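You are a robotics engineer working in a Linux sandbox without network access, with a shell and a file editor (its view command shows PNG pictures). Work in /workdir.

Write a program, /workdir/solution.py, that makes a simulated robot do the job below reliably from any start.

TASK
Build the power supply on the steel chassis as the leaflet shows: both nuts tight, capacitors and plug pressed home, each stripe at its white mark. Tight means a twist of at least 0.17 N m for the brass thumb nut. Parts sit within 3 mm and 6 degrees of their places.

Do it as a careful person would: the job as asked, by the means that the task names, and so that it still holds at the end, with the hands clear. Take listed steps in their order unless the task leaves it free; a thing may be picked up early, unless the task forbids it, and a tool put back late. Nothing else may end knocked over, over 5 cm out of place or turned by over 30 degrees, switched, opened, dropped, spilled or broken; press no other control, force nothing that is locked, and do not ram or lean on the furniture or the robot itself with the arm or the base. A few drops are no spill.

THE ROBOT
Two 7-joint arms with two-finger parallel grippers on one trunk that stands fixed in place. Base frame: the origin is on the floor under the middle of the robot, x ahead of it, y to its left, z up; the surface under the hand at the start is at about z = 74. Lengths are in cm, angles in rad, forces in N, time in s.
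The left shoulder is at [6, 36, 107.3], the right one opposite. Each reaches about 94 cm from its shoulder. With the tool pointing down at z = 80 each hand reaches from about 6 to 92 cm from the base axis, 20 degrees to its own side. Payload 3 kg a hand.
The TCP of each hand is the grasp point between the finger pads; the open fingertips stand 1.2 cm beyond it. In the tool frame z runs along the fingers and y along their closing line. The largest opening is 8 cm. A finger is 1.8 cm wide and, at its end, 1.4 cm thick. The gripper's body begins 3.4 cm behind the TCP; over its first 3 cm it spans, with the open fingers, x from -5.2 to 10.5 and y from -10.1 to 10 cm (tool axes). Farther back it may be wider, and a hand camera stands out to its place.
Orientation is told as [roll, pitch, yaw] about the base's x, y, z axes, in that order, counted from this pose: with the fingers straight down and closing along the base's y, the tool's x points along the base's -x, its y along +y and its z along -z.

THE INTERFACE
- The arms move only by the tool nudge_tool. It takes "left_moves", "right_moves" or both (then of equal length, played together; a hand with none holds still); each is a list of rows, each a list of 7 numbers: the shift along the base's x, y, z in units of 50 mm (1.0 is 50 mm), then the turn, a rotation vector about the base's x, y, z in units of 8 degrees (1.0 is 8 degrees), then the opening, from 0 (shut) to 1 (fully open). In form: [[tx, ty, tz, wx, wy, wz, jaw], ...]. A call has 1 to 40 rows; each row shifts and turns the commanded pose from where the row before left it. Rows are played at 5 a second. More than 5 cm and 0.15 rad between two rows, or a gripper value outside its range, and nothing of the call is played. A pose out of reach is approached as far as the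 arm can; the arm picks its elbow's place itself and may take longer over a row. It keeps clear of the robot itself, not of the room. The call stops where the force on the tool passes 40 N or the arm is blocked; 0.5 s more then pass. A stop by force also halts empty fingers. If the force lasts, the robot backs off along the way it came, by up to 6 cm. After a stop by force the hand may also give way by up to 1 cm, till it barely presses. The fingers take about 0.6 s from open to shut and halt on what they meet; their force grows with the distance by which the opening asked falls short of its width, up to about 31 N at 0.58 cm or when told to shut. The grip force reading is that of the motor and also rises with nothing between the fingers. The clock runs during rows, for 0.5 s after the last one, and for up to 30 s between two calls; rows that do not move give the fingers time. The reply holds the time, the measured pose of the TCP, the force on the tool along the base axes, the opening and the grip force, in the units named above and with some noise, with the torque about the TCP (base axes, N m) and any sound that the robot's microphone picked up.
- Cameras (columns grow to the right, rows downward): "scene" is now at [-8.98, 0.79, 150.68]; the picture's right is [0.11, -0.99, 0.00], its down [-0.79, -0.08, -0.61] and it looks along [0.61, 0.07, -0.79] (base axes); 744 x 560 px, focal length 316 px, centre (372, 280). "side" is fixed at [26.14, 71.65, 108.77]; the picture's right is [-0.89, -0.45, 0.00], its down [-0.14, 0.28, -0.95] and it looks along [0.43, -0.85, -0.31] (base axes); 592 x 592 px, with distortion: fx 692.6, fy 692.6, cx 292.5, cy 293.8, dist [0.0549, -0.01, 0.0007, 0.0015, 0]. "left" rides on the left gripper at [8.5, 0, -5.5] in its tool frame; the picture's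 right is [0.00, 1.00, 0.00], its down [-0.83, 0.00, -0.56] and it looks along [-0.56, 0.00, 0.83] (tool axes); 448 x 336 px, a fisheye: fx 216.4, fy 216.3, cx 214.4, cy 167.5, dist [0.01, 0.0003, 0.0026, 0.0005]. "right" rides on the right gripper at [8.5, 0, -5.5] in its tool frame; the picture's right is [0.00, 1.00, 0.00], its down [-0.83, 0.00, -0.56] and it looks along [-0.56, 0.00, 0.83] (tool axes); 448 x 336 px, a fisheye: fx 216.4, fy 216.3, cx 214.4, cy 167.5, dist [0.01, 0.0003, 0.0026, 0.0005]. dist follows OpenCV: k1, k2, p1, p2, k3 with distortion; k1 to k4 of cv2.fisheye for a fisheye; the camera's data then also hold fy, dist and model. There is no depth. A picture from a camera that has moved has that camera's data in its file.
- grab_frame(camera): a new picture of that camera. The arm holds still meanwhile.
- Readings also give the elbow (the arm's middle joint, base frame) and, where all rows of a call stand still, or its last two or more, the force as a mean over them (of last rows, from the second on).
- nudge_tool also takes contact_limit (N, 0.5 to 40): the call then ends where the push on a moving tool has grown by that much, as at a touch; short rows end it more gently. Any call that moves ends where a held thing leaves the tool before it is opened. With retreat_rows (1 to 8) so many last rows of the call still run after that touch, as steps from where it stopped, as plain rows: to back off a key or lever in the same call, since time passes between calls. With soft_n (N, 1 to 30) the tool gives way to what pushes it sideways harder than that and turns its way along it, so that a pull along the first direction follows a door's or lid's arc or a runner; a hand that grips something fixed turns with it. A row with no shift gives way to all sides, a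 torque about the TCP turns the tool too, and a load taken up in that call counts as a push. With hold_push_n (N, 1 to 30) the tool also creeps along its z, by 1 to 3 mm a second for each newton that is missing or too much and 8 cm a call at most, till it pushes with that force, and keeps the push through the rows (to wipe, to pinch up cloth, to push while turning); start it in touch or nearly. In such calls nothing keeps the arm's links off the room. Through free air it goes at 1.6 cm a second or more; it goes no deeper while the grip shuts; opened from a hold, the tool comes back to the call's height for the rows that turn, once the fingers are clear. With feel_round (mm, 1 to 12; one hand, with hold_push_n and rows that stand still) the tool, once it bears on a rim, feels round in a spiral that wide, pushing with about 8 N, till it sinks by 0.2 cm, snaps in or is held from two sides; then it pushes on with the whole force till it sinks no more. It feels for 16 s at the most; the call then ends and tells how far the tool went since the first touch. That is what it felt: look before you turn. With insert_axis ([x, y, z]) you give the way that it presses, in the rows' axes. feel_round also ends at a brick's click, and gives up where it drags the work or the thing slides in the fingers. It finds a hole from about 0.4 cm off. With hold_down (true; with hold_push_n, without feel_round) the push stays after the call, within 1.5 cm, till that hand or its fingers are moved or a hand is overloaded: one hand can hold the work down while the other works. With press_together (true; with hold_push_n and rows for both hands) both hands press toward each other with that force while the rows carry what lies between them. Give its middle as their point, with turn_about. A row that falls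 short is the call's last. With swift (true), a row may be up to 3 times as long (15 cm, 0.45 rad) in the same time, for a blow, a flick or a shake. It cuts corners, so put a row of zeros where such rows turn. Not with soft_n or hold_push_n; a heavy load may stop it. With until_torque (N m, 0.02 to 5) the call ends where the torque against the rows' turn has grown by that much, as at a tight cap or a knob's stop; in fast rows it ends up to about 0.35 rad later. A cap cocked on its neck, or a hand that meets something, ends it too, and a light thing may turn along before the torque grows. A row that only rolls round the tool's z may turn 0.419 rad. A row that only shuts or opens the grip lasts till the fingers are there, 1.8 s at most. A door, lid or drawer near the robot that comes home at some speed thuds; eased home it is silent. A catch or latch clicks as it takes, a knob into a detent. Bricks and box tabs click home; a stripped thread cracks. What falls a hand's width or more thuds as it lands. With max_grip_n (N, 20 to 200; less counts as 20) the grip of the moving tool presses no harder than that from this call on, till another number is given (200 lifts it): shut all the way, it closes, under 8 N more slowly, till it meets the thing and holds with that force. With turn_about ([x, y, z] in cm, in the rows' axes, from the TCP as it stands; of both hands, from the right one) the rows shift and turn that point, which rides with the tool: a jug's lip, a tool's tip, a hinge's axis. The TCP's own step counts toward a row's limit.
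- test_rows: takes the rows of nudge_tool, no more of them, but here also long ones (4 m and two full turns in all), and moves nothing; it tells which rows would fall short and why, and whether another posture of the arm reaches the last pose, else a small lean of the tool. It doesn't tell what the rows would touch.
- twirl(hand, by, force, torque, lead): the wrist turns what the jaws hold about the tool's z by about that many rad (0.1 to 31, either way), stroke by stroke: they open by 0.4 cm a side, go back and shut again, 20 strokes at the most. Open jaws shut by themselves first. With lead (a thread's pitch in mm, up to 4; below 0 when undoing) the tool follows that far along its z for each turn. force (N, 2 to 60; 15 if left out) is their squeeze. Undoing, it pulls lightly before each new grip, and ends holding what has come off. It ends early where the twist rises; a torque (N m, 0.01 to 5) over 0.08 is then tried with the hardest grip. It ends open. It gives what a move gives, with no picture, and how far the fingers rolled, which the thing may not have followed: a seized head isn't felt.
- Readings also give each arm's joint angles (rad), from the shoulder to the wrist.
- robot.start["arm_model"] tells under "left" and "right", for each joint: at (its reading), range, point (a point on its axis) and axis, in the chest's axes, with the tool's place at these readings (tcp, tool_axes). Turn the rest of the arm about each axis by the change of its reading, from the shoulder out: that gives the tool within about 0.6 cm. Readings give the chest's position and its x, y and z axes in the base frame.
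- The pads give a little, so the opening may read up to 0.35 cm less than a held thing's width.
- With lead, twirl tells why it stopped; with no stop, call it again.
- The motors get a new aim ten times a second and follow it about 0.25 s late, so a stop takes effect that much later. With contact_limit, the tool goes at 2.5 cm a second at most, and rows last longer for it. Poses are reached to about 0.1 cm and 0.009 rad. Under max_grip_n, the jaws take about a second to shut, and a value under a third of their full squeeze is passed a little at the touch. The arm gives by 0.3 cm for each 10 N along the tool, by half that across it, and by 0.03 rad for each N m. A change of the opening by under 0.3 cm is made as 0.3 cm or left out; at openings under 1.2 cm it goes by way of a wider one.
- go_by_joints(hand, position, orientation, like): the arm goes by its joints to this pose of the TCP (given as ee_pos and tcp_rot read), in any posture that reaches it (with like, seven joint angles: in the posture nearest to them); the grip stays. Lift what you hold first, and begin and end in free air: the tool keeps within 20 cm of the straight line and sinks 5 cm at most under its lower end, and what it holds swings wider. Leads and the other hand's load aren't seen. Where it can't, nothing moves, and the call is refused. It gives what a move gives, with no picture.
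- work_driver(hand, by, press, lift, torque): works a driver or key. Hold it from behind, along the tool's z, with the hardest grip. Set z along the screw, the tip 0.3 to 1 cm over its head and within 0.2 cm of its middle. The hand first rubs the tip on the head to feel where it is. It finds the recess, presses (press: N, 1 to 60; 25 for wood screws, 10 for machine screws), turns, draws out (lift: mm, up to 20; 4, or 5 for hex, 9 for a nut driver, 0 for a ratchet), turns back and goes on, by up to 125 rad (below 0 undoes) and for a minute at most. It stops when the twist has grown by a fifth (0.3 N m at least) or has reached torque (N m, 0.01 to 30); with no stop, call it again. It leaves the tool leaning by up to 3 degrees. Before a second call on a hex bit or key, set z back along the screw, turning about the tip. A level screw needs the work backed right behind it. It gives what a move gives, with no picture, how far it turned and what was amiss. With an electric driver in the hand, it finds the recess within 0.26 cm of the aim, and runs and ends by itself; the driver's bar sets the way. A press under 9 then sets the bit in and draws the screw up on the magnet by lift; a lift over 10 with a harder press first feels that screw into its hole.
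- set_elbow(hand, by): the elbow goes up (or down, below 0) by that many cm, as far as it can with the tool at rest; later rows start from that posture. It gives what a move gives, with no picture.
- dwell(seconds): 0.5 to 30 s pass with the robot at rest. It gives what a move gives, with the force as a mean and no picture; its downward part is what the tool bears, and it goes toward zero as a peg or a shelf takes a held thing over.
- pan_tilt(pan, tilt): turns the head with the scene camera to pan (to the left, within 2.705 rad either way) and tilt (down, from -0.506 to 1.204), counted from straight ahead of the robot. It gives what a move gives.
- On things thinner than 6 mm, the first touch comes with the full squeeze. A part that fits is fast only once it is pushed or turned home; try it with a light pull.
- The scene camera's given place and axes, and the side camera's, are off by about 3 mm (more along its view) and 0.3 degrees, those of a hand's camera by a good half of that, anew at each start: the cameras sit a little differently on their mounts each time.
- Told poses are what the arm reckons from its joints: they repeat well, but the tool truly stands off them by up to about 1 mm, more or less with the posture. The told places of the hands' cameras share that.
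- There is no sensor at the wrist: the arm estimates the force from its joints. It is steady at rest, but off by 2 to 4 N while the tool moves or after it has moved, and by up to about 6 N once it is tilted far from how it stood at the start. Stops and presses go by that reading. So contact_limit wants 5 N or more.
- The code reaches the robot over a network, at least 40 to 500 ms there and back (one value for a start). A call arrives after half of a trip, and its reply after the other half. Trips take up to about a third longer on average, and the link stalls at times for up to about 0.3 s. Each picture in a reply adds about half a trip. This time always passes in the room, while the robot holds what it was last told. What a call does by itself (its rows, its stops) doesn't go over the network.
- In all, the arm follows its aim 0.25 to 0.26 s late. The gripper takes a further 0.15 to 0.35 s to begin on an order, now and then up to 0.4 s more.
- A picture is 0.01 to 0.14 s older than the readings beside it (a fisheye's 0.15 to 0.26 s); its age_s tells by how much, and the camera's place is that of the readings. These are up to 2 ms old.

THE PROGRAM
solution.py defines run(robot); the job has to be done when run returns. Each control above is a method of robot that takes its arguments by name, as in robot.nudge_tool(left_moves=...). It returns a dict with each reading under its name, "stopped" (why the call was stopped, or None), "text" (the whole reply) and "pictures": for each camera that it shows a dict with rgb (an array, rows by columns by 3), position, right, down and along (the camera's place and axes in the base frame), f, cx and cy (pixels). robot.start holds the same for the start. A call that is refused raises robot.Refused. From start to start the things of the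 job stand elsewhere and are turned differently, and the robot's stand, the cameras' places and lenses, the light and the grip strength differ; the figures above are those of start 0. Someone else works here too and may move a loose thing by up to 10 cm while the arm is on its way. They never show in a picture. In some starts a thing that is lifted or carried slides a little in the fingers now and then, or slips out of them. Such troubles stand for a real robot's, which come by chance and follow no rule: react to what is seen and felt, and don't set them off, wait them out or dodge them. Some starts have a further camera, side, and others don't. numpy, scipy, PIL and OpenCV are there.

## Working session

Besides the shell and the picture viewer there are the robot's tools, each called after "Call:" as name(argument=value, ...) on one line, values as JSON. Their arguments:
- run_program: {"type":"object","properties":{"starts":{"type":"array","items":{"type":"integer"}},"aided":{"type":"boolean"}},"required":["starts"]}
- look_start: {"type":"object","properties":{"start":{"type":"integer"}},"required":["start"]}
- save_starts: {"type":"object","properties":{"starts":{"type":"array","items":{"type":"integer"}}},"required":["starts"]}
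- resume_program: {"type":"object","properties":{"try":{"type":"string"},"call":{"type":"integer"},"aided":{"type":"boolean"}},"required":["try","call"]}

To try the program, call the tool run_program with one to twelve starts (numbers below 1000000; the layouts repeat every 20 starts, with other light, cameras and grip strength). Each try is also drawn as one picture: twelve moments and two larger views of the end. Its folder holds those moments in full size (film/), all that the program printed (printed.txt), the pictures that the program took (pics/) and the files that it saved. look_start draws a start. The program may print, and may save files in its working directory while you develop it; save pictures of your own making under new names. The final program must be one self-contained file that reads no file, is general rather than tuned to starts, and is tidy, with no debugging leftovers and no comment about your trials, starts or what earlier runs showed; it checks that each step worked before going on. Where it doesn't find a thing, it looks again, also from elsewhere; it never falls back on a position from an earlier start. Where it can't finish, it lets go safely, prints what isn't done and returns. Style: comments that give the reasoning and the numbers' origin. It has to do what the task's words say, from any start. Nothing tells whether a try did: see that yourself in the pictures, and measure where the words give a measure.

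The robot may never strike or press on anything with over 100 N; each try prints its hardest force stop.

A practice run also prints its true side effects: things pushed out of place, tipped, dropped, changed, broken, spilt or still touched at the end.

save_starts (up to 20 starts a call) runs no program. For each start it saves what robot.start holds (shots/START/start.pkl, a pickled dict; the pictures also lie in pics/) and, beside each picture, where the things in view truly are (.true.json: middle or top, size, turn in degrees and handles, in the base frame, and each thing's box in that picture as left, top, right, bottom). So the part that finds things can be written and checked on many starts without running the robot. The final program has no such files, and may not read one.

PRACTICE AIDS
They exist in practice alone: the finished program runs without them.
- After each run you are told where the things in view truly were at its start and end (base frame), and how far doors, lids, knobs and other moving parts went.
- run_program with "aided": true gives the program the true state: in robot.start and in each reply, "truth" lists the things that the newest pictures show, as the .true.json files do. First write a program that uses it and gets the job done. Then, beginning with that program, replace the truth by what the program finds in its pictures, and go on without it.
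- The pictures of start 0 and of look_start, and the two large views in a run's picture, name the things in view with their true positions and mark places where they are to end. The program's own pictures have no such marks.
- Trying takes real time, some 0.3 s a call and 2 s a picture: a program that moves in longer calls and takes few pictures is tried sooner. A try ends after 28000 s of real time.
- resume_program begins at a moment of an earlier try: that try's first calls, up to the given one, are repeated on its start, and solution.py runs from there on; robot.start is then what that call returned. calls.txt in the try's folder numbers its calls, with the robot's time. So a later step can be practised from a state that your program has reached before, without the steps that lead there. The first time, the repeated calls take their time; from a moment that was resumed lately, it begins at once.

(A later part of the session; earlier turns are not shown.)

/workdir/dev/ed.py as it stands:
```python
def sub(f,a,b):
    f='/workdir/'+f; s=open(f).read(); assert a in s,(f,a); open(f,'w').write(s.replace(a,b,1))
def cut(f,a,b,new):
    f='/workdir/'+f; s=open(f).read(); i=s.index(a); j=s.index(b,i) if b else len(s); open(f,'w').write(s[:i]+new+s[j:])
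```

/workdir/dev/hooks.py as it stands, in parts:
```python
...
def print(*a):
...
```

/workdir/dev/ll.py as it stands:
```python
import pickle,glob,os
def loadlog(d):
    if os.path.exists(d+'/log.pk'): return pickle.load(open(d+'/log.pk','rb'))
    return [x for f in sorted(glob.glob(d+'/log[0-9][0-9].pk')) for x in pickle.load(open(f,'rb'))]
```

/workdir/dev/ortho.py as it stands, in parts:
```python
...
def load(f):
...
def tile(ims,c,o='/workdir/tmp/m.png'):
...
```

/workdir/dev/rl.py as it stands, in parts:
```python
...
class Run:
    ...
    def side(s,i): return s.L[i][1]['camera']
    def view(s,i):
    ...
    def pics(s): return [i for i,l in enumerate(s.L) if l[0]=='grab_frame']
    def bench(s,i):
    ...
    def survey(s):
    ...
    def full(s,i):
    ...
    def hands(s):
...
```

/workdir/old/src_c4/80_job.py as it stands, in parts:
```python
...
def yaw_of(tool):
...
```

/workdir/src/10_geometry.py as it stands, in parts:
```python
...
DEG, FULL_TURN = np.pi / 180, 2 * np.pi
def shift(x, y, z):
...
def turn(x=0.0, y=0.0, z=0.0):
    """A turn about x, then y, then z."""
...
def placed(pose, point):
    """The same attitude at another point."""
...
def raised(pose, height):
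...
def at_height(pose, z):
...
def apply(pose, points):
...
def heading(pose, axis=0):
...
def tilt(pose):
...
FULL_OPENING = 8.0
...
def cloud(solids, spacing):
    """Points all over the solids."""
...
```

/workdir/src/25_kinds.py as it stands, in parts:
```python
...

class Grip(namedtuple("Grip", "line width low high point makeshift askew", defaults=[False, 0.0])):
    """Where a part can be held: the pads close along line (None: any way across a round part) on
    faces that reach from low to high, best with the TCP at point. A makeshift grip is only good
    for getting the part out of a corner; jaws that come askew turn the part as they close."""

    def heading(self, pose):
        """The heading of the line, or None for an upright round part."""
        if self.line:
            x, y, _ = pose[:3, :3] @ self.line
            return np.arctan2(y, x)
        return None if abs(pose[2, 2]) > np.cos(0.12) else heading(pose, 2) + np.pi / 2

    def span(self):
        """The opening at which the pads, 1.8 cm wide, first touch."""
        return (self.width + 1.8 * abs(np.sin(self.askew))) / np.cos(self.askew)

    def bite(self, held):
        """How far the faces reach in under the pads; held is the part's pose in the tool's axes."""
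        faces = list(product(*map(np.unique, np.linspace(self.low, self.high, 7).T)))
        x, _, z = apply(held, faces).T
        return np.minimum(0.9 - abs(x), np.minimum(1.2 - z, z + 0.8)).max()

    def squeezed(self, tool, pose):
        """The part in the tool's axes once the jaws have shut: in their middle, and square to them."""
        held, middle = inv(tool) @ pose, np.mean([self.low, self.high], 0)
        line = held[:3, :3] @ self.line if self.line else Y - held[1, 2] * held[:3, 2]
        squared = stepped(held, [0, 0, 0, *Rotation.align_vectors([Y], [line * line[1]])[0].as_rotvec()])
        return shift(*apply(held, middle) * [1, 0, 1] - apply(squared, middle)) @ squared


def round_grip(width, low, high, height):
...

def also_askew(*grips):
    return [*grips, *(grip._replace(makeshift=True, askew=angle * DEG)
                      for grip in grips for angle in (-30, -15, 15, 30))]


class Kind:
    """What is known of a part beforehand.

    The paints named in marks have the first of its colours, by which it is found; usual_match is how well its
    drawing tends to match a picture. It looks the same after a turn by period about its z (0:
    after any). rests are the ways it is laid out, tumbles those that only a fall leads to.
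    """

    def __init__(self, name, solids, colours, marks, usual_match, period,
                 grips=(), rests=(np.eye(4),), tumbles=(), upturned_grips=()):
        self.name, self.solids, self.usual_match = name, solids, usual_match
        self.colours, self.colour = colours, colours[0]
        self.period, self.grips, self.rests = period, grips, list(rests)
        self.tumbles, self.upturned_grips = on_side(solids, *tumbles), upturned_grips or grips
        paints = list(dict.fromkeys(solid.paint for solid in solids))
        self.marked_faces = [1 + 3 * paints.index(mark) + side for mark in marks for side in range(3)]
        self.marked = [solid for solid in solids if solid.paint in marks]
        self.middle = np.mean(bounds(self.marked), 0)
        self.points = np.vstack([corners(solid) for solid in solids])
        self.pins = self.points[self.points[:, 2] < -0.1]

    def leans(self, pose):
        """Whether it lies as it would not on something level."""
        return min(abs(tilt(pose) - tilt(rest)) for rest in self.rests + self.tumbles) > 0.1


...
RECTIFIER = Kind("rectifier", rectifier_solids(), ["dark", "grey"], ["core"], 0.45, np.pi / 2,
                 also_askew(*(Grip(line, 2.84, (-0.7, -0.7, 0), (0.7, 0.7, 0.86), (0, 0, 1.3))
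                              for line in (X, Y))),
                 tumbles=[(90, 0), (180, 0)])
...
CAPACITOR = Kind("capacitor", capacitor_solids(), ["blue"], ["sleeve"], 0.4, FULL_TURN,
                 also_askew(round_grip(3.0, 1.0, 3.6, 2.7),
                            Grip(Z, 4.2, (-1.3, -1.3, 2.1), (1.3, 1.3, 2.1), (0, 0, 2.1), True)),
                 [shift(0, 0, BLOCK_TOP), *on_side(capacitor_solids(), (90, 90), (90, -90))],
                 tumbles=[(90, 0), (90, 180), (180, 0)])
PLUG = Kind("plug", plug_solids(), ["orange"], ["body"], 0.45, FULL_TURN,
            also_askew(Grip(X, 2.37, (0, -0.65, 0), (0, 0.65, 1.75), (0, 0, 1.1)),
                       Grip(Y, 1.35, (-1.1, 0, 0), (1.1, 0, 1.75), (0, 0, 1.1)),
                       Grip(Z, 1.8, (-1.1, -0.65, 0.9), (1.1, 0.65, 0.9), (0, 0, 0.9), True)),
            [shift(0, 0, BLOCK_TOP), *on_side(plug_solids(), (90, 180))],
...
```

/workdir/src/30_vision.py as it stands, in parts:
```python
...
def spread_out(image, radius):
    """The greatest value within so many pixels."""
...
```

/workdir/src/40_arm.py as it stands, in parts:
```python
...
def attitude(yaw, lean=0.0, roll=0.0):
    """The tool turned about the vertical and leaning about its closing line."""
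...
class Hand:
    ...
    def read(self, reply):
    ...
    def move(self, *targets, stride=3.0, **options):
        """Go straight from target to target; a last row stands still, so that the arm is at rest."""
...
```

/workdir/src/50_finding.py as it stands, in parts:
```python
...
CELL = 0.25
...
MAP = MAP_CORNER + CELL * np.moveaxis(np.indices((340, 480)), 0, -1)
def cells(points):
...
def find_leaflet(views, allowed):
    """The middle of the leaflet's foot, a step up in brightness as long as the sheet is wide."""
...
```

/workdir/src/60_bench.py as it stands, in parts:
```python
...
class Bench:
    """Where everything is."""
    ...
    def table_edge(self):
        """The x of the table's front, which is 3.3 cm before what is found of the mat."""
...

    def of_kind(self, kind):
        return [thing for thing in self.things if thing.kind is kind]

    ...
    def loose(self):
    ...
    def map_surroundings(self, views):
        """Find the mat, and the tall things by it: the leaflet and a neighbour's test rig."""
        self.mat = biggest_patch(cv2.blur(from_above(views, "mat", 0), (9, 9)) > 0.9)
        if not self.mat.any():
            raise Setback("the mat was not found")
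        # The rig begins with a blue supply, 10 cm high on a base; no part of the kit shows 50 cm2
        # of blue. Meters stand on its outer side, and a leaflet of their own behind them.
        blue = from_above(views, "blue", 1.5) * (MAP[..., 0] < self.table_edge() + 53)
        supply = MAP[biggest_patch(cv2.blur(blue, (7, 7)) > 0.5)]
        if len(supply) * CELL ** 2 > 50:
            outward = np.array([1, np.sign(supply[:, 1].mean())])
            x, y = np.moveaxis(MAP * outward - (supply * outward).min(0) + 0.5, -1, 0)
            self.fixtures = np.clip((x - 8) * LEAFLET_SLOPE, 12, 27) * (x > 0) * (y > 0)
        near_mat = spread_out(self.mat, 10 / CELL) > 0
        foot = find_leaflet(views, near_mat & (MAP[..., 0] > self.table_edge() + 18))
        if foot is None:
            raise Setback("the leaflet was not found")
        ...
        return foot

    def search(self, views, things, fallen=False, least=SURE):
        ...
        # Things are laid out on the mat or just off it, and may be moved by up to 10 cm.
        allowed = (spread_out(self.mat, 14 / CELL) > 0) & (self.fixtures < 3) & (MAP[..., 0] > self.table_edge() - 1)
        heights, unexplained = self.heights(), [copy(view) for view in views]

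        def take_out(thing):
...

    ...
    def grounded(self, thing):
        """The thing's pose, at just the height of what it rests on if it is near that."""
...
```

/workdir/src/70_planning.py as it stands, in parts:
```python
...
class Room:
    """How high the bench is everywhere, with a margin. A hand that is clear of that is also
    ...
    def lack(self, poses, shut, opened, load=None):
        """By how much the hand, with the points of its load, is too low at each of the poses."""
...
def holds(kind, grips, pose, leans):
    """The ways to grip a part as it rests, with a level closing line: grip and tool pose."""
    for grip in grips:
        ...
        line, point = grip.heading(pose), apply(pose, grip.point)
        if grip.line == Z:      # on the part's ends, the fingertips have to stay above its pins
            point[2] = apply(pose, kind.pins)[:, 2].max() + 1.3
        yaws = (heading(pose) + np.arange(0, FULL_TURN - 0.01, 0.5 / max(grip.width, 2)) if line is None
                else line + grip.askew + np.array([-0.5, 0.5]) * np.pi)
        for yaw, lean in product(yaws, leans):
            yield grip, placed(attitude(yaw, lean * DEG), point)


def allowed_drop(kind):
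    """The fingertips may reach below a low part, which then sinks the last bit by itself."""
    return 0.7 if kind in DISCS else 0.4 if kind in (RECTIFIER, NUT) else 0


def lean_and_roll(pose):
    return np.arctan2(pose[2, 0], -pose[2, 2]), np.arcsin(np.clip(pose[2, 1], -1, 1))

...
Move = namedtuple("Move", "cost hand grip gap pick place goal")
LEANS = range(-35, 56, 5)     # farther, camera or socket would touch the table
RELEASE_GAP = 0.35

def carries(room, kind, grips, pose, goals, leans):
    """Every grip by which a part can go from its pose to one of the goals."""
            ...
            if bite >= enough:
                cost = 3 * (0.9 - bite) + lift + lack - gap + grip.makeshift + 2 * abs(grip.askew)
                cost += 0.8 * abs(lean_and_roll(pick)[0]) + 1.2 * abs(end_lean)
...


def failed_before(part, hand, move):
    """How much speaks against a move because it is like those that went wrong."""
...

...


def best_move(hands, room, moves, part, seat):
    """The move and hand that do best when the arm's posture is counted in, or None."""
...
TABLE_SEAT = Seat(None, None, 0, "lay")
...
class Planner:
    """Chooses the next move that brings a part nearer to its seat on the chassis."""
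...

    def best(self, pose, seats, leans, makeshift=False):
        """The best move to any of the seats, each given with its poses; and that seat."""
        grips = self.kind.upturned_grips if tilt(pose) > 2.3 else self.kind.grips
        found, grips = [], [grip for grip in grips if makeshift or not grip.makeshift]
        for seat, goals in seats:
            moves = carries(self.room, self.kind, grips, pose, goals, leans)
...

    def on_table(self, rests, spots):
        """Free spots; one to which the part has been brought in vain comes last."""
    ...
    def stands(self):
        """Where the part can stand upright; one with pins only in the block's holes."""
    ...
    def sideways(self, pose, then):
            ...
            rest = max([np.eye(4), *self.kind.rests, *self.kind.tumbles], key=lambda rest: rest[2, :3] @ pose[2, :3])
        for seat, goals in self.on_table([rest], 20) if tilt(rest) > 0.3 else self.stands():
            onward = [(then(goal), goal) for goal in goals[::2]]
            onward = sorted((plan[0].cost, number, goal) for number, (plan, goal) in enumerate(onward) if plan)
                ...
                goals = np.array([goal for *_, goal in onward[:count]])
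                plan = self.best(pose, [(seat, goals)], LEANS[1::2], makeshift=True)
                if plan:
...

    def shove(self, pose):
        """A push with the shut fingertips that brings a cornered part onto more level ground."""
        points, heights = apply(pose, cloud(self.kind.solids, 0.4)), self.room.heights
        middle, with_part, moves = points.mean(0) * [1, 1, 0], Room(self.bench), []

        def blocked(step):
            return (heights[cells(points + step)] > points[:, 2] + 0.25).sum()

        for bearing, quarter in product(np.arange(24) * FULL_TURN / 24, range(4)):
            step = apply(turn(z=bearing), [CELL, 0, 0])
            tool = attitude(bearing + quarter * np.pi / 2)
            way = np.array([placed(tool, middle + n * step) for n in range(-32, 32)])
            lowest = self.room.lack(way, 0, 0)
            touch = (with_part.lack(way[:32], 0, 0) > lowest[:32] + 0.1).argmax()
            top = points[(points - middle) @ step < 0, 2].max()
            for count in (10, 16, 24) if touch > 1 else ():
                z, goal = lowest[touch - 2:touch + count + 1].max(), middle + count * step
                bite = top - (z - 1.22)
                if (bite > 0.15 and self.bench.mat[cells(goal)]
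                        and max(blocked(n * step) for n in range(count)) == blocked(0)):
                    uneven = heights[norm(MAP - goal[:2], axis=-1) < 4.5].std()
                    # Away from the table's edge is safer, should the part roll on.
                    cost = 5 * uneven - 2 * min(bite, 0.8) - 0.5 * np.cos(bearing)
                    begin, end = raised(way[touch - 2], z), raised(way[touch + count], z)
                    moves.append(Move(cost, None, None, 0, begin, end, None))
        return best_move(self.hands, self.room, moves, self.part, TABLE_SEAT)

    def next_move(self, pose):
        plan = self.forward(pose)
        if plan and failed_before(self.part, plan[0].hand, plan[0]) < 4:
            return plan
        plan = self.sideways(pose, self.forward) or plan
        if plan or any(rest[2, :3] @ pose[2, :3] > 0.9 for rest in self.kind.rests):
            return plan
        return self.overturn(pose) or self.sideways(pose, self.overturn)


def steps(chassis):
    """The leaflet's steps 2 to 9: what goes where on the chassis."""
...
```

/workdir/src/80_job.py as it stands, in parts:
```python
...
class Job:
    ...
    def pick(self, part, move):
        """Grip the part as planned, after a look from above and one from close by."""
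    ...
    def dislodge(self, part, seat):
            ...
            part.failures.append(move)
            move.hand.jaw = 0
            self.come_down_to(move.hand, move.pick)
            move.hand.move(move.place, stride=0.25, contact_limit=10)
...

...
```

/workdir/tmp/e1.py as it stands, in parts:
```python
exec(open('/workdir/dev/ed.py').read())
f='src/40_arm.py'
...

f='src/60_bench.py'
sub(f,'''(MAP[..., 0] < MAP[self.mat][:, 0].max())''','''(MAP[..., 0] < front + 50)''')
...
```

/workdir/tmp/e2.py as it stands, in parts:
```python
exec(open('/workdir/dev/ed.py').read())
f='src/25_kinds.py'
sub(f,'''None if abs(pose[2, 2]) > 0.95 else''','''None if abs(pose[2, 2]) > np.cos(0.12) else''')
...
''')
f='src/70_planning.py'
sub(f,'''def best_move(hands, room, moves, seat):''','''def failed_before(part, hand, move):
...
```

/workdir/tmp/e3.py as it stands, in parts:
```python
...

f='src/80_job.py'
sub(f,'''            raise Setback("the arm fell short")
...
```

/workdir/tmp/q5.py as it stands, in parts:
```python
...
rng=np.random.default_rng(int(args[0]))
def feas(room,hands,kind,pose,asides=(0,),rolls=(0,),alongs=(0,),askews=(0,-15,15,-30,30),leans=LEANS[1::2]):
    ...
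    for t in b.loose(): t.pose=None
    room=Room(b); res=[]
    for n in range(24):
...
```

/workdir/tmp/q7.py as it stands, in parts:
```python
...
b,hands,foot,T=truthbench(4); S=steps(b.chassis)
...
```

```bash
cd /workdir && cat > tmp/e.py <<'E'
exec(open('/workdir/dev/ed.py').read())
cut('src/70_planning.py','    def shove(self, pose):','    def next_move','''    def shove(self, pose):
        """A push that brings a cornered part onto more level and open ground: with both fingertips,
        or with one of the open hand, which reaches farther into a corner."""
        points, heights = apply(pose, cloud(self.kind.solids, 0.4)), self.room.heights
        middle, with_part, moves = points.mean(0) * [1, 1, 0], Room(self.bench), []

        def blocked(step):
            return (heights[cells(points + step)] > points[:, 2] + 0.25).sum()

        def uneven(point, radius):
            return heights[norm(MAP - point[:2], axis=-1) < radius].std()

        for bearing, length in product(np.arange(24) * FULL_TURN / 24, (2.5, 4, 6)):
            ahead, goal = turn(z=bearing)[:3, 0], middle + apply(turn(z=bearing), [length, 0, 0])
            if not self.bench.near_mat(3)[cells(goal)] or any(
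                    blocked(ahead * far) > blocked(0) for far in np.arange(0, length, CELL)):
                continue
            # Away from the table's edge is safer, should the part roll on.
            cost = 5 * uneven(goal, 4.5) + 1.5 * uneven(goal, 13) - 0.5 * np.cos(bearing)
            x, y, z = apply(turn(z=-bearing), points - middle).T
            for quarter, lean, finger in product(range(4), range(-20, 21, 10), (-1, 0, 1)):
                opening, half = abs(finger) * FULL_OPENING, np.roll((0.9, 0.75 if finger else 1.5), quarter)
                met = (abs(y) < half[1]) & (x < 0)
                tool = attitude(bearing + quarter * np.pi / 2, lean * DEG)
                way = [placed(tool, middle + ahead * (x[met].min() - half[0] + far)) @ shift(0, finger * 4.75, 0)
                       for far in np.linspace(-0.9, length, 8)]
                height = max(*self.room.lack(way, opening, opening), *with_part.lack(way[0], opening, opening))
                bite = z[met].max() - (height - 1.22)
                if bite > 0.15:
                    moves.append(Move(cost - 2 * min(bite, 0.5 + z.max() / 2) + abs(lean) * DEG, None, None,
                                      opening, raised(way[0], height), raised(way[-1], height), None))
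        return best_move(self.hands, self.room, moves, self.part, TABLE_SEAT)

''')
sub('src/60_bench.py','    def of_kind(self','''    def near_mat(self, within):
        return spread_out(self.mat, within / CELL) > 0

    def of_kind(self''')
sub('src/60_bench.py','''        near_mat = spread_out(self.mat, 10 / CELL) > 0
        foot = find_leaflet(views, near_mat & (''','''        foot = find_leaflet(views, self.near_mat(10) & (''')
sub('src/60_bench.py','(spread_out(self.mat, 14 / CELL) > 0)','self.near_mat(14)')
sub('src/80_job.py','            move.hand.jaw = 0\n','            move.hand.jaw = move.gap\n')
E
python3 tmp/e.py; grep -n "def spread_out" -A8 src/*.py; cat > tmp/q6.py <<'E'
exec(open('/workdir/dev/rl.py').read())
import time
for d,i in (('031_start1219',690),('031_start1219',800)):
    R=Run('runs/'+d); b=R.full(i); hands=R.hands()
    for h in hands: h.chain.wall=b.table_edge()+60
    part=max(b.of_kind(CAPACITOR),key=lambda t:t.pose[0,3]); seat=steps(b.chassis)[9][1]
    part.pose=b.grounded(part)
    print(d,apply(part.pose,CAPACITOR.middle),heading(part.pose,2)/DEG)
    P=Planner(b,hands,part,seat); t=time.time(); m=P.shove(part.pose); print(time.time()-t)
    if m: print(m.cost,m.gap,m.pick[:3,3],m.place[:3,3],yaw_of(m.pick)/DEG,lean_and_roll(m.pick)[0]/DEG)
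E
python3 tmp/q6.py
```

```text
src/30_vision.py:70:def spread_out(image, radius):
src/30_vision.py-71-    """The greatest value within so many pixels."""
src/30_vision.py-72-    ball = cv2.getStructuringElement(cv2.MORPH_ELLIPSE, (2 * round(radius) + 1,) * 2)
src/30_vision.py-73-    return cv2.dilate(image.astype(np.float32), ball)
src/30_vision.py-74-
src/30_vision.py-75-
src/30_vision.py-76-# Red and blue over green, after a white balance on the fingers, as measured on the kit; and the
src/30_vision.py-77-# same for its glossy parts where the lamp's glare washes them out.
src/30_vision.py-78-TINTS = {"grey": (1.0, 1.0), "mat": (0.84, 1.03), "green": (0.57, 0.71), "blue": (0.8, 1.5),
031_start1219 [ 65.437 -24.652   1.49 ] -122.99999999999999
2.942084550857544
4.622993770282683 8.0 [ 64.486 -24.73    1.581] [ 57.586 -24.73    1.581] 90.0 19.999999999999993
031_start1219 [ 67.446 -25.441   1.49 ] 148.0
2.6281654834747314
7.65932360139888 8.0 [ 66.874 -25.318   3.232] [ 59.974 -25.318   3.232] 90.0 19.999999999999993
```

```bash
cd /workdir && python3 - <<'E'
s=open('tmp/q5.py').read()
s=s[:s.index('    room=Room(b); res=[]')]+'''    part=b.of_kind(CAPACITOR)[0]; room=Room(b); res=[]
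    for n in range(30):
        p=pts[rng.integers(len(pts))]; pose=shift(*p,0)@turn(z=rng.uniform(0,7))@CAPACITOR.rests[1]
        r=[feas(room,hands,CAPACITOR,pose)]
        if r[0]: r+=[1,1]
        else:
            part.pose=pose; m=Planner(b,hands,part,TABLE_SEAT).shove(pose)
            r+=[int(bool(m)),0]
            if m:
                d_=m.place[:3,3]-m.pick[:3,3]; d_*=1-.9/norm(d_)
                r[2]=np.mean([feas(room,hands,CAPACITOR,shift(*p,0)@shift(*d_)@turn(z=a)@CAPACITOR.rests[1]) for a in (0,.8,1.6,2.4)])
            print('  ',p-[b.table_edge(),0],round(heading(pose,2)/DEG),m and (d_,m.gap,round(m.pick[2,3],1)),r)
        res.append(r)
    print(k,len(pts)*CELL**2,np.sum(res,0),flush=True); tot+=res
print(np.sum(tot,0),len(tot))
'''
open('tmp/q7.py','w').write(s)
E
(timeout 550 python3 tmp/q7.py 1 19 0 6 > tmp/qa.txt 2>&1 &) ; timeout 550 python3 tmp/q7.py 2 9 2 8 12 > tmp/qb.txt 2>&1; sleep 15; cat tmp/qa.txt tmp/qb.txt | sed 's/np.float64//g; s/array//'
```

```text
   [ 45.05 -24.25] 80 (([ 1.768, -1.768,  0.   ]), 8.0, (2.2)) [0, 1, (0.0)]
   [ 43.3  -25.75] 130 (([ 2.415, -0.647,  0.   ]), 8.0, (1.9)) [0, 1, (0.25)]
   [ 43.05 -24.5 ] -134 (([2.5, 0. , 0. ]), 8.0, (2.3)) [0, 1, (0.0)]
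   [ 44.3 -23.5] 15 (([2.5, 0. , 0. ]), 8.0, (1.7)) [0, 1, (0.0)]
   [ 45.3  -24.75] 127 (([ 1.768, -1.768,  0.   ]), 8.0, (2.7)) [0, 1, (0.0)]
   [ 44.8 -26. ] -26 (([-6.,  0.,  0.]), 8.0, (2.5)) [0, 1, (1.0)]
19 49.375 [24.   30.   25.25]
   [ 45.3  -24.75] 103 (([-6.,  0.,  0.]), 8.0, (1.7)) [0, 1, (1.0)]
   [ 45.05 -24.  ] -95 (([-6.,  0.,  0.]), 8.0, (1.5)) [0, 1, (1.0)]
0 69.375 [28. 30. 30.]
   [ 45.8 -25.5] 13 (([2.5, 0. , 0. ]), 8.0, (1.9)) [0, 1, (0.0)]
   [ 45.05 -25.  ] -133 (([2.5, 0. , 0. ]), 8.0, (2.4)) [0, 1, (0.0)]
6 56.0625 [28. 30. 28.]
[80.   90.   83.25] 90
   [ 45.8 -35. ] -68 (([ 1.768, -1.768,  0.   ]), 8.0, (1.7)) [0, 1, (0.0)]
   [ 45.55 -35.75] -79 (([-5.796,  1.553,  0.   ]), 8.0, (2.5)) [0, 1, (1.0)]
   [ 45.05 -34.  ] -95 (([ 1.768, -1.768,  0.   ]), 8.0, (2.2)) [0, 1, (0.0)]
9 60.875 [27. 30. 28.]
   [ 45.55 -23.  ] -17 (([2.5, 0. , 0. ]), 8.0, (1.6)) [0, 1, (0.0)]
2 62.9375 [29. 30. 29.]
   [ 45.55 -25.  ] 38 (([2.5, 0. , 0. ]), 8.0, (2.4)) [0, 1, (0.0)]
   [ 45.05 -24.  ] 87 (([-6.,  0.,  0.]), 8.0, (1.5)) [0, 1, (1.0)]
   [ 45.05 -23.75] -6 (([-6.,  0.,  0.]), 8.0, (2.1)) [0, 1, (1.0)]
   [ 45.3  -23.75] -141 (([-6.,  0.,  0.]), 8.0, (1.5)) [0, 1, (1.0)]
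   [ 45.55 -25.25] -102 (([-6.,  0.,  0.]), 8.0, (3.0)) [0, 1, (1.0)]
   [ 44.05 -25.75] -132 (([-6.,  0.,  0.]), 8.0, (3.0)) [0, 1, (1.0)]
   [ 45.05 -24.5 ] 12 (([ 2.415, -0.647,  0.   ]), 8.0, (1.7)) [0, 1, (0.0)]
   [ 43.8 -26.5] 129 (([ 1.768, -1.768,  0.   ]), 8.0, (2.4)) [0, 1, (0.0)]
   [ 45.3  -25.25] -96 (([-6.,  0.,  0.]), 8.0, (3.0)) [0, 1, (1.0)]
8 59.625 [21. 30. 27.]
   [ 43.05 -26.5 ] 67 (([2.415, 0.647, 0.   ]), 8.0, (2.0)) [0, 1, (0.0)]
   [ 45.05 -26.5 ] -154 (([ 2.415, -0.647,  0.   ]), 8.0, (3.0)) [0, 1, (0.0)]
   [ 45.3 -26. ] 14 (([-6.,  0.,  0.]), 8.0, (3.0)) [0, 1, (1.0)]
   [ 44.8 -26. ] 118 (([ 2.165, -1.25 ,  0.   ]), 8.0, (1.7)) [0, 1, (0.0)]
12 62.0 [26. 30. 27.]
[103. 120. 111.] 120
```

```bash
cd /workdir && cat > tmp/e.py <<'E'
exec(open('/workdir/dev/ed.py').read())
cut('src/25_kinds.py','class Grip(','    def heading(self','''class Grip(namedtuple("Grip", "line width low high point makeshift askew roll aside", defaults=[False, 0, 0, 0])):
    """Where a part can be held: the pads close along line (None: any way across a round part) on
    faces that reach from low to high, best with the TCP at point. A makeshift grip is only good
    for getting the part out of a corner: jaws that come askew, with a roll or aside of its middle
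    turn and shift it as they close."""

''')
sub('src/25_kinds.py','''/ np.cos(self.askew)
''','''/ np.cos(self.askew) + 2 * abs(self.aside)

    def awkwardness(self):
        return self.makeshift + 2 * abs(self.askew) + 2 * abs(self.roll) + 0.5 * abs(self.aside)
''')
cut('src/25_kinds.py','def also_askew(','class Kind:','''def with_makeshifts(*grips, rolls=(0,)):
    ways = product(grips, np.radians([0, -15, 15, -30, 30]), np.radians(rolls), (0, -0.7, 0.7, -1.4, 1.4))
    grips = [grip._replace(makeshift=any((grip.makeshift, askew, roll, aside)), askew=askew, roll=roll, aside=aside)
             for grip, askew, roll, aside in ways]
    return [grip for grip in grips if grip.span() < FULL_OPENING - 0.65]


''')
sub('src/25_kinds.py','''                 also_askew(*(Grip(line, 2.84, (-0.7, -0.7, 0), (0.7, 0.7, 0.86), (0, 0, 1.3))
                              for line in (X, Y))),''','''                 with_makeshifts(*(Grip(line, 2.84, (-0.7, -0.7, 0), (0.7, 0.7, 0.86), (0, 0, 1.3))
                                   for line in (X, Y))),''')
sub('src/25_kinds.py','''                 also_askew(round_grip(3.0, 1.0, 3.6, 2.7),
                            Grip(Z, 4.2, (-1.3, -1.3, 2.1), (1.3, 1.3, 2.1), (0, 0, 2.1), True)),''','''                 with_makeshifts(round_grip(3.0, 1.0, 3.6, 2.7),
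                                 Grip(Z, 4.2, (-1.3, -1.3, 2.1), (1.3, 1.3, 2.1), (0, 0, 2.1), True),
                                 rolls=(0, -14, 14)),''')
sub('src/25_kinds.py','''            also_askew(Grip(X, 2.37, (0, -0.65, 0), (0, 0.65, 1.75), (0, 0, 1.1)),
                       Grip(Y, 1.35, (-1.1, 0, 0), (1.1, 0, 1.75), (0, 0, 1.1)),
                       Grip(Z, 1.8,''','''            with_makeshifts(Grip(X, 2.37, (0, -0.65, 0), (0, 0.65, 1.75), (0, 0, 1.1)),
                            Grip(Y, 1.35, (-1.1, 0, 0), (1.1, 0, 1.75), (0, 0, 1.1)),
                            Grip(Z, 1.8,''')
sub('src/70_planning.py','''    """The ways to grip a part as it rests, with a level closing line: grip and tool pose."""''','''    """The ways to grip a part as it rests, across faces that are upright: grip and tool pose."""''')
sub('src/70_planning.py','placed(attitude(yaw, lean * DEG), point)','placed(attitude(yaw, lean * DEG, grip.roll), point + apply(turn(z=yaw), [0, grip.aside, 0]))')
sub('src/70_planning.py','grip.makeshift + 2 * abs(grip.askew)','grip.awkwardness()')
sub('src/70_planning.py','''    def best(self, pose, seats, leans, makeshift=False):
        """The best move to any of the seats, each given with its poses; and that seat."""
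        grips = self.kind.upturned_grips if tilt(pose) > 2.3 else self.kind.grips
        found, grips = [], [grip for grip in grips if makeshift or not grip.makeshift]
''','''    def grips(self, pose):
        return self.kind.upturned_grips if tilt(pose) > 2.3 else self.kind.grips

    def best(self, pose, seats, leans, grips=None):
        """The best move to any of the seats, each given with its poses; and that seat."""
        found, grips = [], grips or [grip for grip in self.grips(pose) if not grip.makeshift]
''')
sub('src/70_planning.py','''        for seat, goals in self.on_table([rest], 20) if tilt(rest) > 0.3 else self.stands():
''','''        fitting = {move.grip for move in carries(self.room, self.kind, self.grips(pose), pose, pose[None], LEANS[1::2])}
        grips = sorted(filter(fitting.__contains__, self.grips(pose)), key=Grip.awkwardness)[:16]
        seats = self.on_table([rest], 20) if tilt(rest) > 0.3 else self.stands()
        for seat, goals in seats if grips else ():
''')
sub('src/70_planning.py','LEANS[1::2], makeshift=True)','LEANS[1::2], grips)')
sub('src/70_planning.py','''        def uneven(point, radius):
            return heights[norm(MAP - point[:2], axis=-1) < radius].std()
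''','''        def cramped(point):
            """How uneven the ground is under the fingers, and under the whole hand."""
            distances = norm(MAP - point[:2], axis=-1)
            return 5 * heights[distances < 4.5].std() + 1.5 * heights[distances < 13].std()
''')
sub('src/70_planning.py','''            if not self.bench.near_mat(3)[cells(goal)] or any(
                    blocked(ahead * far) > blocked(0) for far in np.arange(0, length, CELL)):
                continue
            # Away from the table's edge is safer, should the part roll on.
            cost = 5 * uneven(goal, 4.5) + 1.5 * uneven(goal, 13) - 0.5 * np.cos(bearing)
''','''            if not self.bench.near_mat(2)[cells(goal)] or any(
                    blocked(ahead * far) > blocked(0) for far in np.arange(0, length, CELL)):
                continue
            # Toward the middle of the table's depth is safer, should the part roll on.
            cost = cramped(goal) + 0.15 * abs(goal[0] - self.bench.table_edge() - 25)
''')
E
python3 tmp/e.py; sed -i 's/for d,i in (.*/for d,i in (("031_start1219",690),("031_start1219",800)):/; /ok=\[\]/,$d' tmp/q2.py; python3 tmp/q2.py;  python3 tmp/q6.py
```

```text
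031_start1219 [ 66.58 -22.89   1.49] -122.99999999999999 [  5.984 -35.988  33.29 ] [ 0.151 -0.216  0.122  2.269  0.029  1.088  0.256]
 plan None 1.1349308490753174
031_start1219 [ 69.226 -26.554   1.49 ] 148.0 [  5.984 -35.988  33.29 ] [ 0.151 -0.216  0.122  2.269  0.029  1.088  0.256]
 plan None 1.1577396392822266
031_start1219 [ 65.437 -24.652   1.49 ] -122.99999999999999
2.4560205936431885
5.527331711452343 8.0 [ 64.486 -24.73    1.581] [ 57.586 -24.73    1.581] 90.0 19.999999999999993
031_start1219 [ 67.446 -25.441   1.49 ] 148.0
2.099801540374756
8.871612013580169 8.0 [ 66.874 -25.318   3.232] [ 59.974 -25.318   3.232] 90.0 19.999999999999993
```

```bash
cd /workdir && cat > tmp/e.py <<'E'
exec(open('/workdir/dev/ed.py').read())
cut('src/70_planning.py','def carries(','def failed_before','''def fit_in(room, grip, pick, pose):
    """How far the tool has to stay above the pick, and the fingers' gap to the part as they come
    down: a good one if that costs no height. None if that leaves too little to grip."""
    lift, gap = min((max(room.lack(pick, grip.width, min(grip.span() + 2 * gap, FULL_OPENING))[0], 0) - 0.1 * gap, gap)
                    for gap in (0.8, 0.35))
    lift += 0.1 * gap
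    return (lift, gap) if grip.bite(grip.squeezed(raised(pick, lift), pose)) >= grip.least_bite() else None


def carries(room, kind, grips, pose, goals, leans):
    """Every grip by which a part can go from its pose to one of the goals."""
    moves, drop = [], allowed_drop(kind)
    for grip, pick in holds(kind, grips, pose, leans):
        lean, roll = lean_and_roll((goals @ inv(grip.squeezed(pick, pose))).transpose(1, 2, 0))
        some = (abs(roll) < 0.3) & (-39 * DEG < lean) & (lean < 56 * DEG)
        fitting = some.any() and fit_in(room, grip, pick, pose)
        if not fitting:
            continue
        lift, gap = fitting
        pick = raised(pick, lift)
        held = grip.squeezed(pick, pose)
        places = goals[some] @ inv(held)
        lacks = np.maximum(room.lack(places, grip.width, grip.width + 2 * RELEASE_GAP) - drop, 0)
        for goal, place, lack, end_lean, end_roll in zip(goals[some], places, lacks, lean[some], roll[some]):
            higher = inv(place) @ raised(place, lack)
            bite = grip.bite(inv(higher) @ held)
            if bite >= grip.least_bite():
                cost = 3 * (0.9 - bite) + lift + lack - gap + grip.awkwardness()
                cost += 0.8 * abs(lean_and_roll(pick)[0]) + 1.2 * abs(end_lean)
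                moves.append(Move(cost, None, grip, gap, pick @ higher, place @ higher, goal))
    return moves


'''.replace(', end_roll','').replace(', roll[some]',''))
sub('src/25_kinds.py','    def squeezed(self','''    def least_bite(self):
        return min(0.42, 0.5 * norm(np.subtract(self.high, self.low)))

    def squeezed(self''')
cut('src/70_planning.py','        fitting = {move.grip','        seats = self.on_table([rest], 20)','''        grips = dict.fromkeys(grip for grip, pick in holds(self.kind, self.grips(pose), pose, LEANS)
                              if fit_in(self.room, grip, pick, pose))
        grips = sorted(grips, key=Grip.awkwardness)[:12]
''')
sub('src/70_planning.py','LEANS[1::2], grips)','LEANS, grips)')
E
python3 tmp/e.py;  python3 tmp/q2.py
```

```text
031_start1219 [ 66.58 -22.89   1.49] -122.99999999999999 [  5.984 -35.988  33.29 ] [ 0.151 -0.216  0.122  2.269  0.029  1.088  0.256]
 plan (Grip(line=(0, 0, 1), width=4.2, low=(-1.3, -1.3, 2.1), high=(1.3, 1.3, 2.1), point=(0, 0, 2.1), makeshift=True, askew=np.float64(-0.5235987755982988), roll=np.float64(0.24434609527920614), aside=-0.7), array([ 64.813, -24.969,   2.86 ]), np.float64(-1.0995574287564271), (np.float64(-0.08726646259971664), np.float64(0.24434609527920617))) 3.8128528594970703
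031_start1219 [ 69.226 -26.554   1.49 ] 148.0 [  5.984 -35.988  33.29 ] [ 0.151 -0.216  0.122  2.269  0.029  1.088  0.256]
 plan (Grip(line=(0, 0, 1), width=4.2, low=(-1.3, -1.3, 2.1), high=(1.3, 1.3, 2.1), point=(0, 0, 2.1), makeshift=True, askew=np.float64(0.5235987755982988), roll=np.float64(-0.24434609527920614), aside=0), array([ 67.446, -25.441,   2.86 ]), np.float64(1.53588974175501), (np.float64(0.4363323129985822), np.float64(-0.24434609527920612))) 3.6943891048431396
```

```bash
cd /workdir && cat > tmp/e.py <<'E'
exec(open('/workdir/dev/ed.py').read())
cut('src/70_planning.py','        if grip.line == Z:','def allowed_drop','''        yaws = (heading(pose) + np.arange(0, FULL_TURN - 0.01, 0.5 / max(grip.width, 2)) if line is None
                else line + grip.askew + np.array([-0.5, 0.5]) * np.pi)
        for yaw, lean in product(yaws, leans):
            tool = placed(attitude(yaw, lean * DEG, grip.roll), point + apply(turn(z=yaw), [0, grip.aside, 0]))
            if grip.line != Z:
                yield grip, tool
            elif tool[2, 1] * (tool[:3, 1] @ pose[:3, 2]) < 0.01:
                # On the part's ends, one fingertip has to stay above the pins, and the other no higher.
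                height = apply(pose, kind.pins)[:, 2].max() + 1.3 - abs(tool[2, 1]) * grip.width / 2
                yield grip, at_height(tool, height)


''')
E
python3 tmp/e.py;  python3 tmp/q2.py; cat > tmp/q8.py <<'E'
exec(open('/workdir/dev/rl.py').read())
rng=np.random.default_rng(int(sys.argv[1]))
for run in sys.argv[2:]:
    R=Run('runs/'+run); b=R.full(80); hands=R.hands()
    for h in hands: h.chain.wall=b.table_edge()+60
    d=cv2.distanceTransform(1-(b.fixtures>2.5).astype(np.uint8),cv2.DIST_L2,5)*CELL
    x=MAP[...,0]-b.table_edge()
    ok=(d>7.5)&(d<11)&(x>33)&(x<46)&(MAP[...,1]<-15)&b.near_mat(3)
    pts=MAP[ok]; part=b.of_kind(CAPACITOR)[0]; seat=steps(b.chassis)[9][1]
    for t in b.loose(): t.pose=None
    n0=0
    for n in range(25):
        p=pts[rng.integers(len(pts))]; pose=part.pose=shift(*p,0)@turn(z=rng.uniform(0,7))@CAPACITOR.rests[1]
        P=Planner(b,hands,part,seat); pl=P.next_move(pose)
        if pl and not (pl[0].grip.roll or pl[0].grip.aside): n0+=1; continue
        m=P.shove(pose); g=pl and pl[0].grip
        print(f'  {p[0]-b.table_edge():.1f} {p[1]:.1f} {heading(pose,2)/DEG:.0f}',g and f'{g.line} {g.askew/DEG:.0f} {g.roll/DEG:.0f} {g.aside}', m and (m.place[:2,3]-m.pick[:2,3]).round(1),flush=True)
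    print(run,n0,len(pts)/16)
E
ls -d runs/02[5-9]* runs/03* | tr '\n' ' '
```

```text
031_start1219 [ 66.58 -22.89   1.49] -122.99999999999999 [  5.984 -35.988  33.29 ] [ 0.151 -0.216  0.122  2.269  0.029  1.088  0.256]
 plan (Grip(line=None, width=3.0, low=(0, 0, 1.0), high=(0, 0, 3.6), point=(0, 0, 2.7), makeshift=True, askew=np.float64(0.5235987755982988), roll=np.float64(0.0), aside=1.4), array([ 63.712, -25.082,   1.615]), np.float64(1.5184364492350668), (np.float64(0.43633231299858233), np.float64(-8.725555655472104e-17))) 3.7744975090026855
031_start1219 [ 69.226 -26.554   1.49 ] 148.0 [  5.984 -35.988  33.29 ] [ 0.151 -0.216  0.122  2.269  0.029  1.088  0.256]
 plan (Grip(line=(0, 0, 1), width=4.2, low=(-1.3, -1.3, 2.1), high=(1.3, 1.3, 2.1), point=(0, 0, 2.1), makeshift=True, askew=np.float64(0.5235987755982988), roll=np.float64(-0.24434609527920614), aside=0.7), array([ 66.746, -25.417,   2.901]), np.float64(1.53588974175501), (np.float64(0.4363323129985822), np.float64(-0.24434609527920612))) 3.632843494415283
runs/025_start79 runs/026_start79 runs/027_start79 runs/028_start29 runs/028_start30 runs/028_start31 runs/028_start33 runs/028_start36 runs/028_start37 runs/028_start40 runs/028_start41 runs/028_start62 runs/028_start79 runs/029_start100 runs/029_start101 runs/029_start102 runs/029_start103 runs/029_start104 runs/029_start105 runs/029_start106 runs/029_start107 runs/029_start108 runs/029_start109 runs/030_start1210 runs/030_start1211 runs/030_start1212 runs/030_start1213 runs/030_start1214 runs/030_start1215 runs/030_start1216 runs/030_start1217 runs/030_start1218 runs/030_start1219 runs/031_start1213 runs/031_start1214 runs/031_start1217 runs/031_start1219 
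```

```bash
cd /workdir && (timeout 560 python3 tmp/q8.py 1 031_start1219 028_start40 > tmp/qa.txt 2>&1 &) ; timeout 560 python3 tmp/q8.py 2 028_start29 028_start62 > tmp/qb.txt 2>&1; sleep 15; cat tmp/qa.txt tmp/qb.txt
```

```text
  42.8 -25.2 35 None [ 3.3 -0.9]
  45.0 -25.2 80 None None
  42.8 -24.5 130 None [ 2.4 -2.4]
  33.3 -20.8 -148 (0, 0, 1) 0 0 0.7 [-6.7 -1.8]
  42.8 -25.8 -134 (0, 0, 1) -30 14 -0.7 [3.4 0. ]
  35.3 -23.5 32 None 0 0 0.7 [-6.9  0. ]
  36.8 -24.8 72 None 0 0 0.7 [-6.9  0. ]
  44.3 -25.5 15 None [3.4 0. ]
  34.8 -23.0 -57 (0, 0, 1) 0 0 0.7 [-6.9  0. ]
  41.5 -25.5 -159 (0, 0, 1) 0 14 -0.7 [ 3.3 -0.9]
  45.3 -25.5 127 None None
  44.5 -24.8 -26 None [ 2.4 -2.4]
  36.3 -23.8 -44 (0, 0, 1) 0 0 1.4 [-6.7  1.8]
  36.8 -24.5 156 (0, 0, 1) 0 0 0.7 [-6.7  1.8]
  42.0 -25.8 -82 None [ 3.3 -0.9]
  36.5 -25.5 122 None 0 0 -0.7 [-6.9  0. ]
031_start1219 9 31.125
  42.3 -22.5 -128 None -15 0 0.7 [-6.7  1.8]
  45.5 -24.5 -30 (0, 0, 1) 15 0 -0.7 [ 2.9 -1.7]
  45.3 -24.0 103 (0, 0, 1) 30 -14 0.7 [-6.9  0. ]
028_start40 22 65.9375
  45.8 -35.0 -68 None [3.4 0. ]
  33.5 -30.2 20 (0, 0, 1) 0 0 0.7 [-6.  -3.4]
  36.5 -33.8 -139 (0, 0, 1) 0 0 -0.7 [-6.7  1.8]
  45.5 -35.8 -79 None [ 3.3 -0.9]
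  37.3 -33.0 -47 (0, 0, 1) 0 0 0.7 [-6.9  0. ]
  45.0 -35.0 -95 None [-6.9  0. ]
  33.5 -27.8 -177 (0, 0, 1) 0 0 1.4 [-3.5 -6. ]
  42.8 -35.5 73 None 15 0 1.4 [-6.9  0. ]
  37.8 -34.2 148 (0, 0, 1) 0 0 0.7 [-6.9  0. ]
028_start29 16 47.9375
  43.3 -23.2 -172 None [ 2.4 -2.4]
  40.5 -23.2 120 (0, 0, 1) 0 0 1.4 [-6.9  0. ]
  39.8 -23.2 -90 None 0 0 1.4 [-6.9  0. ]
  38.0 -23.0 -115 None 15 0 0.7 [-6.9  0. ]
  42.5 -25.0 -11 (0, 0, 1) 0 0 -1.4 None
  45.5 -24.0 -17 None None
  40.5 -25.8 112 None 0 0 -1.4 [-6.9  0. ]
  40.5 -25.5 -74 None 0 0 -1.4 [ 3.3 -0.9]
  43.3 -24.8 140 None [ 0.9 -3.3]
  42.3 -24.5 158 (0, 0, 1) 15 -14 0.7 [3.4 0. ]
028_start62 15 42.0
```

```bash
cd /workdir && sed -n 215,270p src/50_finding.py; python3 - <<'E'
import json,glob
for f in glob.glob('shots/19/pics/*scene*.true.json'):
    for t in json.load(open(f))['things']: print(t['name'],t.get('centre'),t.get('size'),t.get('yaw'))
E
```

```text
    choices, middle = [best] if best else [], shift(*kind.middle)
    if best and best.overlap > 0.5 and can_roll(kind, best.pose):
        choices = [best_of(rough(best.pose @ middle @ turn(x=end, z=roll) @ inv(middle))
                           for roll in np.arange(12) * np.pi / 6) for end in (0, np.pi)]
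    return best_of(sighting(kind, seen.pose, views, rise, shrinks=(shrink, (shrink + 1) // 2)) for seen in choices)


def likely_places(kind, rests, views, allowed, count):
    """Where the kind's colour has its outline, seen from above: lists of guesses, one a rest."""
    reach = int(norm(np.subtract(*bounds(kind.marked))) / 2 / CELL) + 6
    layers = []
    for rest in rests:
        x, y, z = apply(rest, kind.middle)
        shown = from_above(views, kind.colour, z)
        period = np.pi if kind.period or tilt(rest) > 0.1 else 0.01
        poses = [turn(z=yaw) @ shift(-x, -y, 0) @ rest for yaw in np.arange(0, period, 2 / (reach - 6))]
        scores = []
        for pose in poses:
            outline = stamp(np.zeros((2 * reach + 1,) * 2), kind.marked, pose, -reach * CELL) > 0
            inside, beside = (cv2.filter2D(shown, -1, kernel.astype(np.float32))
                              for kernel in (outline, spread_out(outline, min(4, reach // 4)) - outline))
            scores.append(inside / (outline.sum() + beside))
        if kind is STEEL_DISC:
            scores = np.sqrt(np.maximum(scores * rim_map(views, z), 0))
        layers.append((poses, np.max(scores, 0), np.argmax(scores, 0)))
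    best = np.max([score for _, score, _ in layers], 0).astype(np.float32)
    best *= allowed & (best == spread_out(best, 2 / CELL))
    for _ in range(count):
        cell = np.unravel_index(best.argmax(), best.shape)
        if best[cell] < 0.2:
            return
        yield [shift(*MAP[cell], 0) @ poses[which[cell]] for poses, _, which in layers]
        best[norm(MAP - MAP[cell], axis=-1) < 2] = 0


LEAFLET_HALF_WIDTH, LEAFLET_SLOPE = 21.0, 26.5 / 19.3


def find_leaflet(views, allowed):
    """The middle of the leaflet's foot, a step up in brightness as long as the sheet is wide."""
    light, grey = (from_above(views, colour, 0.1) for colour in ("light", "grey"))
    step = np.clip((np.roll(light, -1, 0) - np.roll(light, 1, 0)) / 0.6, 0, 1) * np.roll(grey, -3, 0)
    step *= allowed
    reach = int(LEAFLET_HALF_WIDTH / CELL)
    best, foot = 0.2, None
    for yaw in np.arange(-20, 20.1, 0.5) * DEG:
        x, y, _ = apply(turn(z=yaw), np.outer(np.arange(-reach, reach + 1), [0, 1, 0])).T + reach
        line = np.zeros((2 * reach + 1,) * 2, np.float32)
        line[np.rint(x).astype(int), np.rint(y).astype(int)] = 1
        score = cv2.filter2D(step, -1, line / line.sum(), borderType=cv2.BORDER_CONSTANT)
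        if score.max() > best:
            best = score.max()
            foot = shift(*MAP[np.unravel_index(score.argmax(), score.shape)], 0) @ turn(z=yaw)
    return foot
steel chassis [51.9, 7.7, 77.1] [23.0, 12.0, 6.2] 104.0
rubber disc [37.8, 26.0, 76.3] [5.2, 5.2, 0.3] 92.0
rubber disc [44.8, 26.3, 76.3] [5.2, 5.2, 0.3] 92.0
steel disc [51.8, 26.6, 76.3] [4.8, 4.8, 0.3] 92.0
ring transformer [38.7, 36.0, 75.5] [5.8, 5.8, 3.0] -125.0
finned heat sink [32.6, 13.9, 75.0] [5.7, 4.4, 2.1] -54.0
square rectifier [34.8, -15.8, 74.9] [2.9, 2.9, 1.8] 3.0
brass thumb nut [37.9, -6.6, 75.2] [2.5, 2.5, 2.4] 104.0
brass thumb nut [31.7, -6.1, 75.2] [2.5, 2.5, 2.4] -90.0
blue capacitor [65.6, -24.5, 75.5] [3.0, 3.0, 4.8] 57.0
blue capacitor [57.8, -25.2, 75.5] [3.0, 3.0, 4.8] 29.0
orange terminal plug [40.1, 2.1, 74.7] [2.4, 1.4, 2.5] -13.0
leaflet [72.8, 5.8, 87.3] [42.0, 19.3, 26.5] -92.0
peg board [44.8, 26.3, 75.3] [7.0, 21.0, 2.6] -88.0
capacitor block [49.3, -15.5, 74.7] [5.6, 17.0, 1.4] -90.0
blue banana plug [50.7, -35.6, 74.6] [1.2, 1.2, 5.6] 90.0
```

```bash
cd /workdir && cat > tmp/q9.py <<'E'
exec(open('/workdir/dev/rl.py').read())
R=Run('runs/031_start1219'); b=R.full(690)
ids=[i for i in R.pics() if R.side(i)=='right' and R.view(i).tool[0,3]>52 and R.view(i).tool[1,3]<-15]
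print([(i,R.view(i).tool[:3,3].round().tolist()) for i in ids])
sup=MAP[b.fixtures==12]; x0,y0=sup[:,0].min(),sup[:,1].max(); print(x0,y0)
foot=Bench().map_surroundings(R.survey()); print(foot[:2,3],heading(foot)/DEG)
def line(im,v,a,c,col):
    P=np.linspace(a,c,60); uv=v.project(P); uv=uv[0] if isinstance(uv,tuple) else uv
    for u in uv[:,:2]: cv2.circle(im,(int(u[0]*2+.5),int(u[1]*2+.5)),1,col,-1)
ims=[]
for i in eval(sys.argv[1]):
    v=R.view(ids[i]); im=cv2.resize(R.L[ids[i]][2]['pictures']['right']['rgb'][...,::-1],None,fx=2,fy=2,interpolation=cv2.INTER_CUBIC)
    for z in (0,12): line(im,v,[x0,y0,z],[x0+16.7,y0,z],(0,0,255)); line(im,v,[x0,y0,z],[x0,y0-15,z],(0,0,255))
    line(im,v,[x0+16.7,y0,12],[x0+27,y0,26],(0,0,255))
    line(im,v,apply(foot,[0,-21,0]),apply(foot,[19.3,-21,26.5]),(0,255,0));line(im,v,apply(foot,[0,-21,0]),apply(foot,[0,0,0]),(0,255,0))
    ims.append(im[::-1,::-1])
tile(ims,2,'tmp/m.png')
E
python3 tmp/q9.py "[0,1,-1,-3]"
```

```text
[(6, [55.0, -28.0, 20.0]), (467, [58.0, -15.0, 8.0]), (553, [60.0, -30.0, 14.0]), (558, [58.0, -25.0, 6.0]), (564, [57.0, -25.0, 3.0]), (601, [58.0, -16.0, 9.0]), (706, [67.0, -18.0, 16.0]), (709, [66.0, -28.0, 16.0]), (714, [73.0, -24.0, 19.0]), (721, [58.0, -16.0, 9.0]), (726, [63.0, -23.0, 16.0]), (729, [71.0, -30.0, 16.0]), (732, [73.0, -19.0, 21.0]), (739, [58.0, -15.0, 9.0]), (744, [65.0, -29.0, 16.0]), (748, [73.0, -25.0, 18.0]), (752, [67.0, -18.0, 16.0]), (759, [58.0, -16.0, 8.0]), (764, [71.0, -30.0, 16.0]), (768, [73.0, -20.0, 21.0]), (772, [63.0, -23.0, 16.0]), (779, [58.0, -16.0, 8.0]), (785, [73.0, -26.0, 18.0]), (789, [67.0, -18.0, 16.0]), (792, [65.0, -28.0, 16.0]), (799, [58.0, -16.0, 8.0]), (805, [73.0, -20.0, 21.0]), (809, [63.0, -22.0, 16.0]), (812, [70.0, -30.0, 16.0]), (819, [58.0, -16.0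, 9.0]), (824, [68.0, -18.0, 16.0]), (827, [64.0, -28.0, 16.0]), (831, [73.0, -26.0, 18.0]), (838, [58.0, -16.0, 8.0])]
56.75 -33.5
[63.25  5.25] -2.0Traceback (most recent call last):
  File "/workdir/tmp/q9.py", line 13, in <module>
    for z in (0,12): line(im,v,[x0,y0,z],[x0+16.7,y0,z],(0,0,255)); line(im,v,[x0,y0,z],[x0,y0-15,z],(0,0,255))
                     ~~~~^^^^^^^^^^^^^^^^^^^^^^^^^^^^^^^^^^^^^^^^^
  File "/workdir/tmp/q9.py", line 8, in line
    P=np.linspace(a,c,60); uv=v.project(P); uv=uv[0] if isinstance(uv,tuple) else uv
                              ^^^^^^^^^
AttributeError: 'View' object has no attribute 'project'
```

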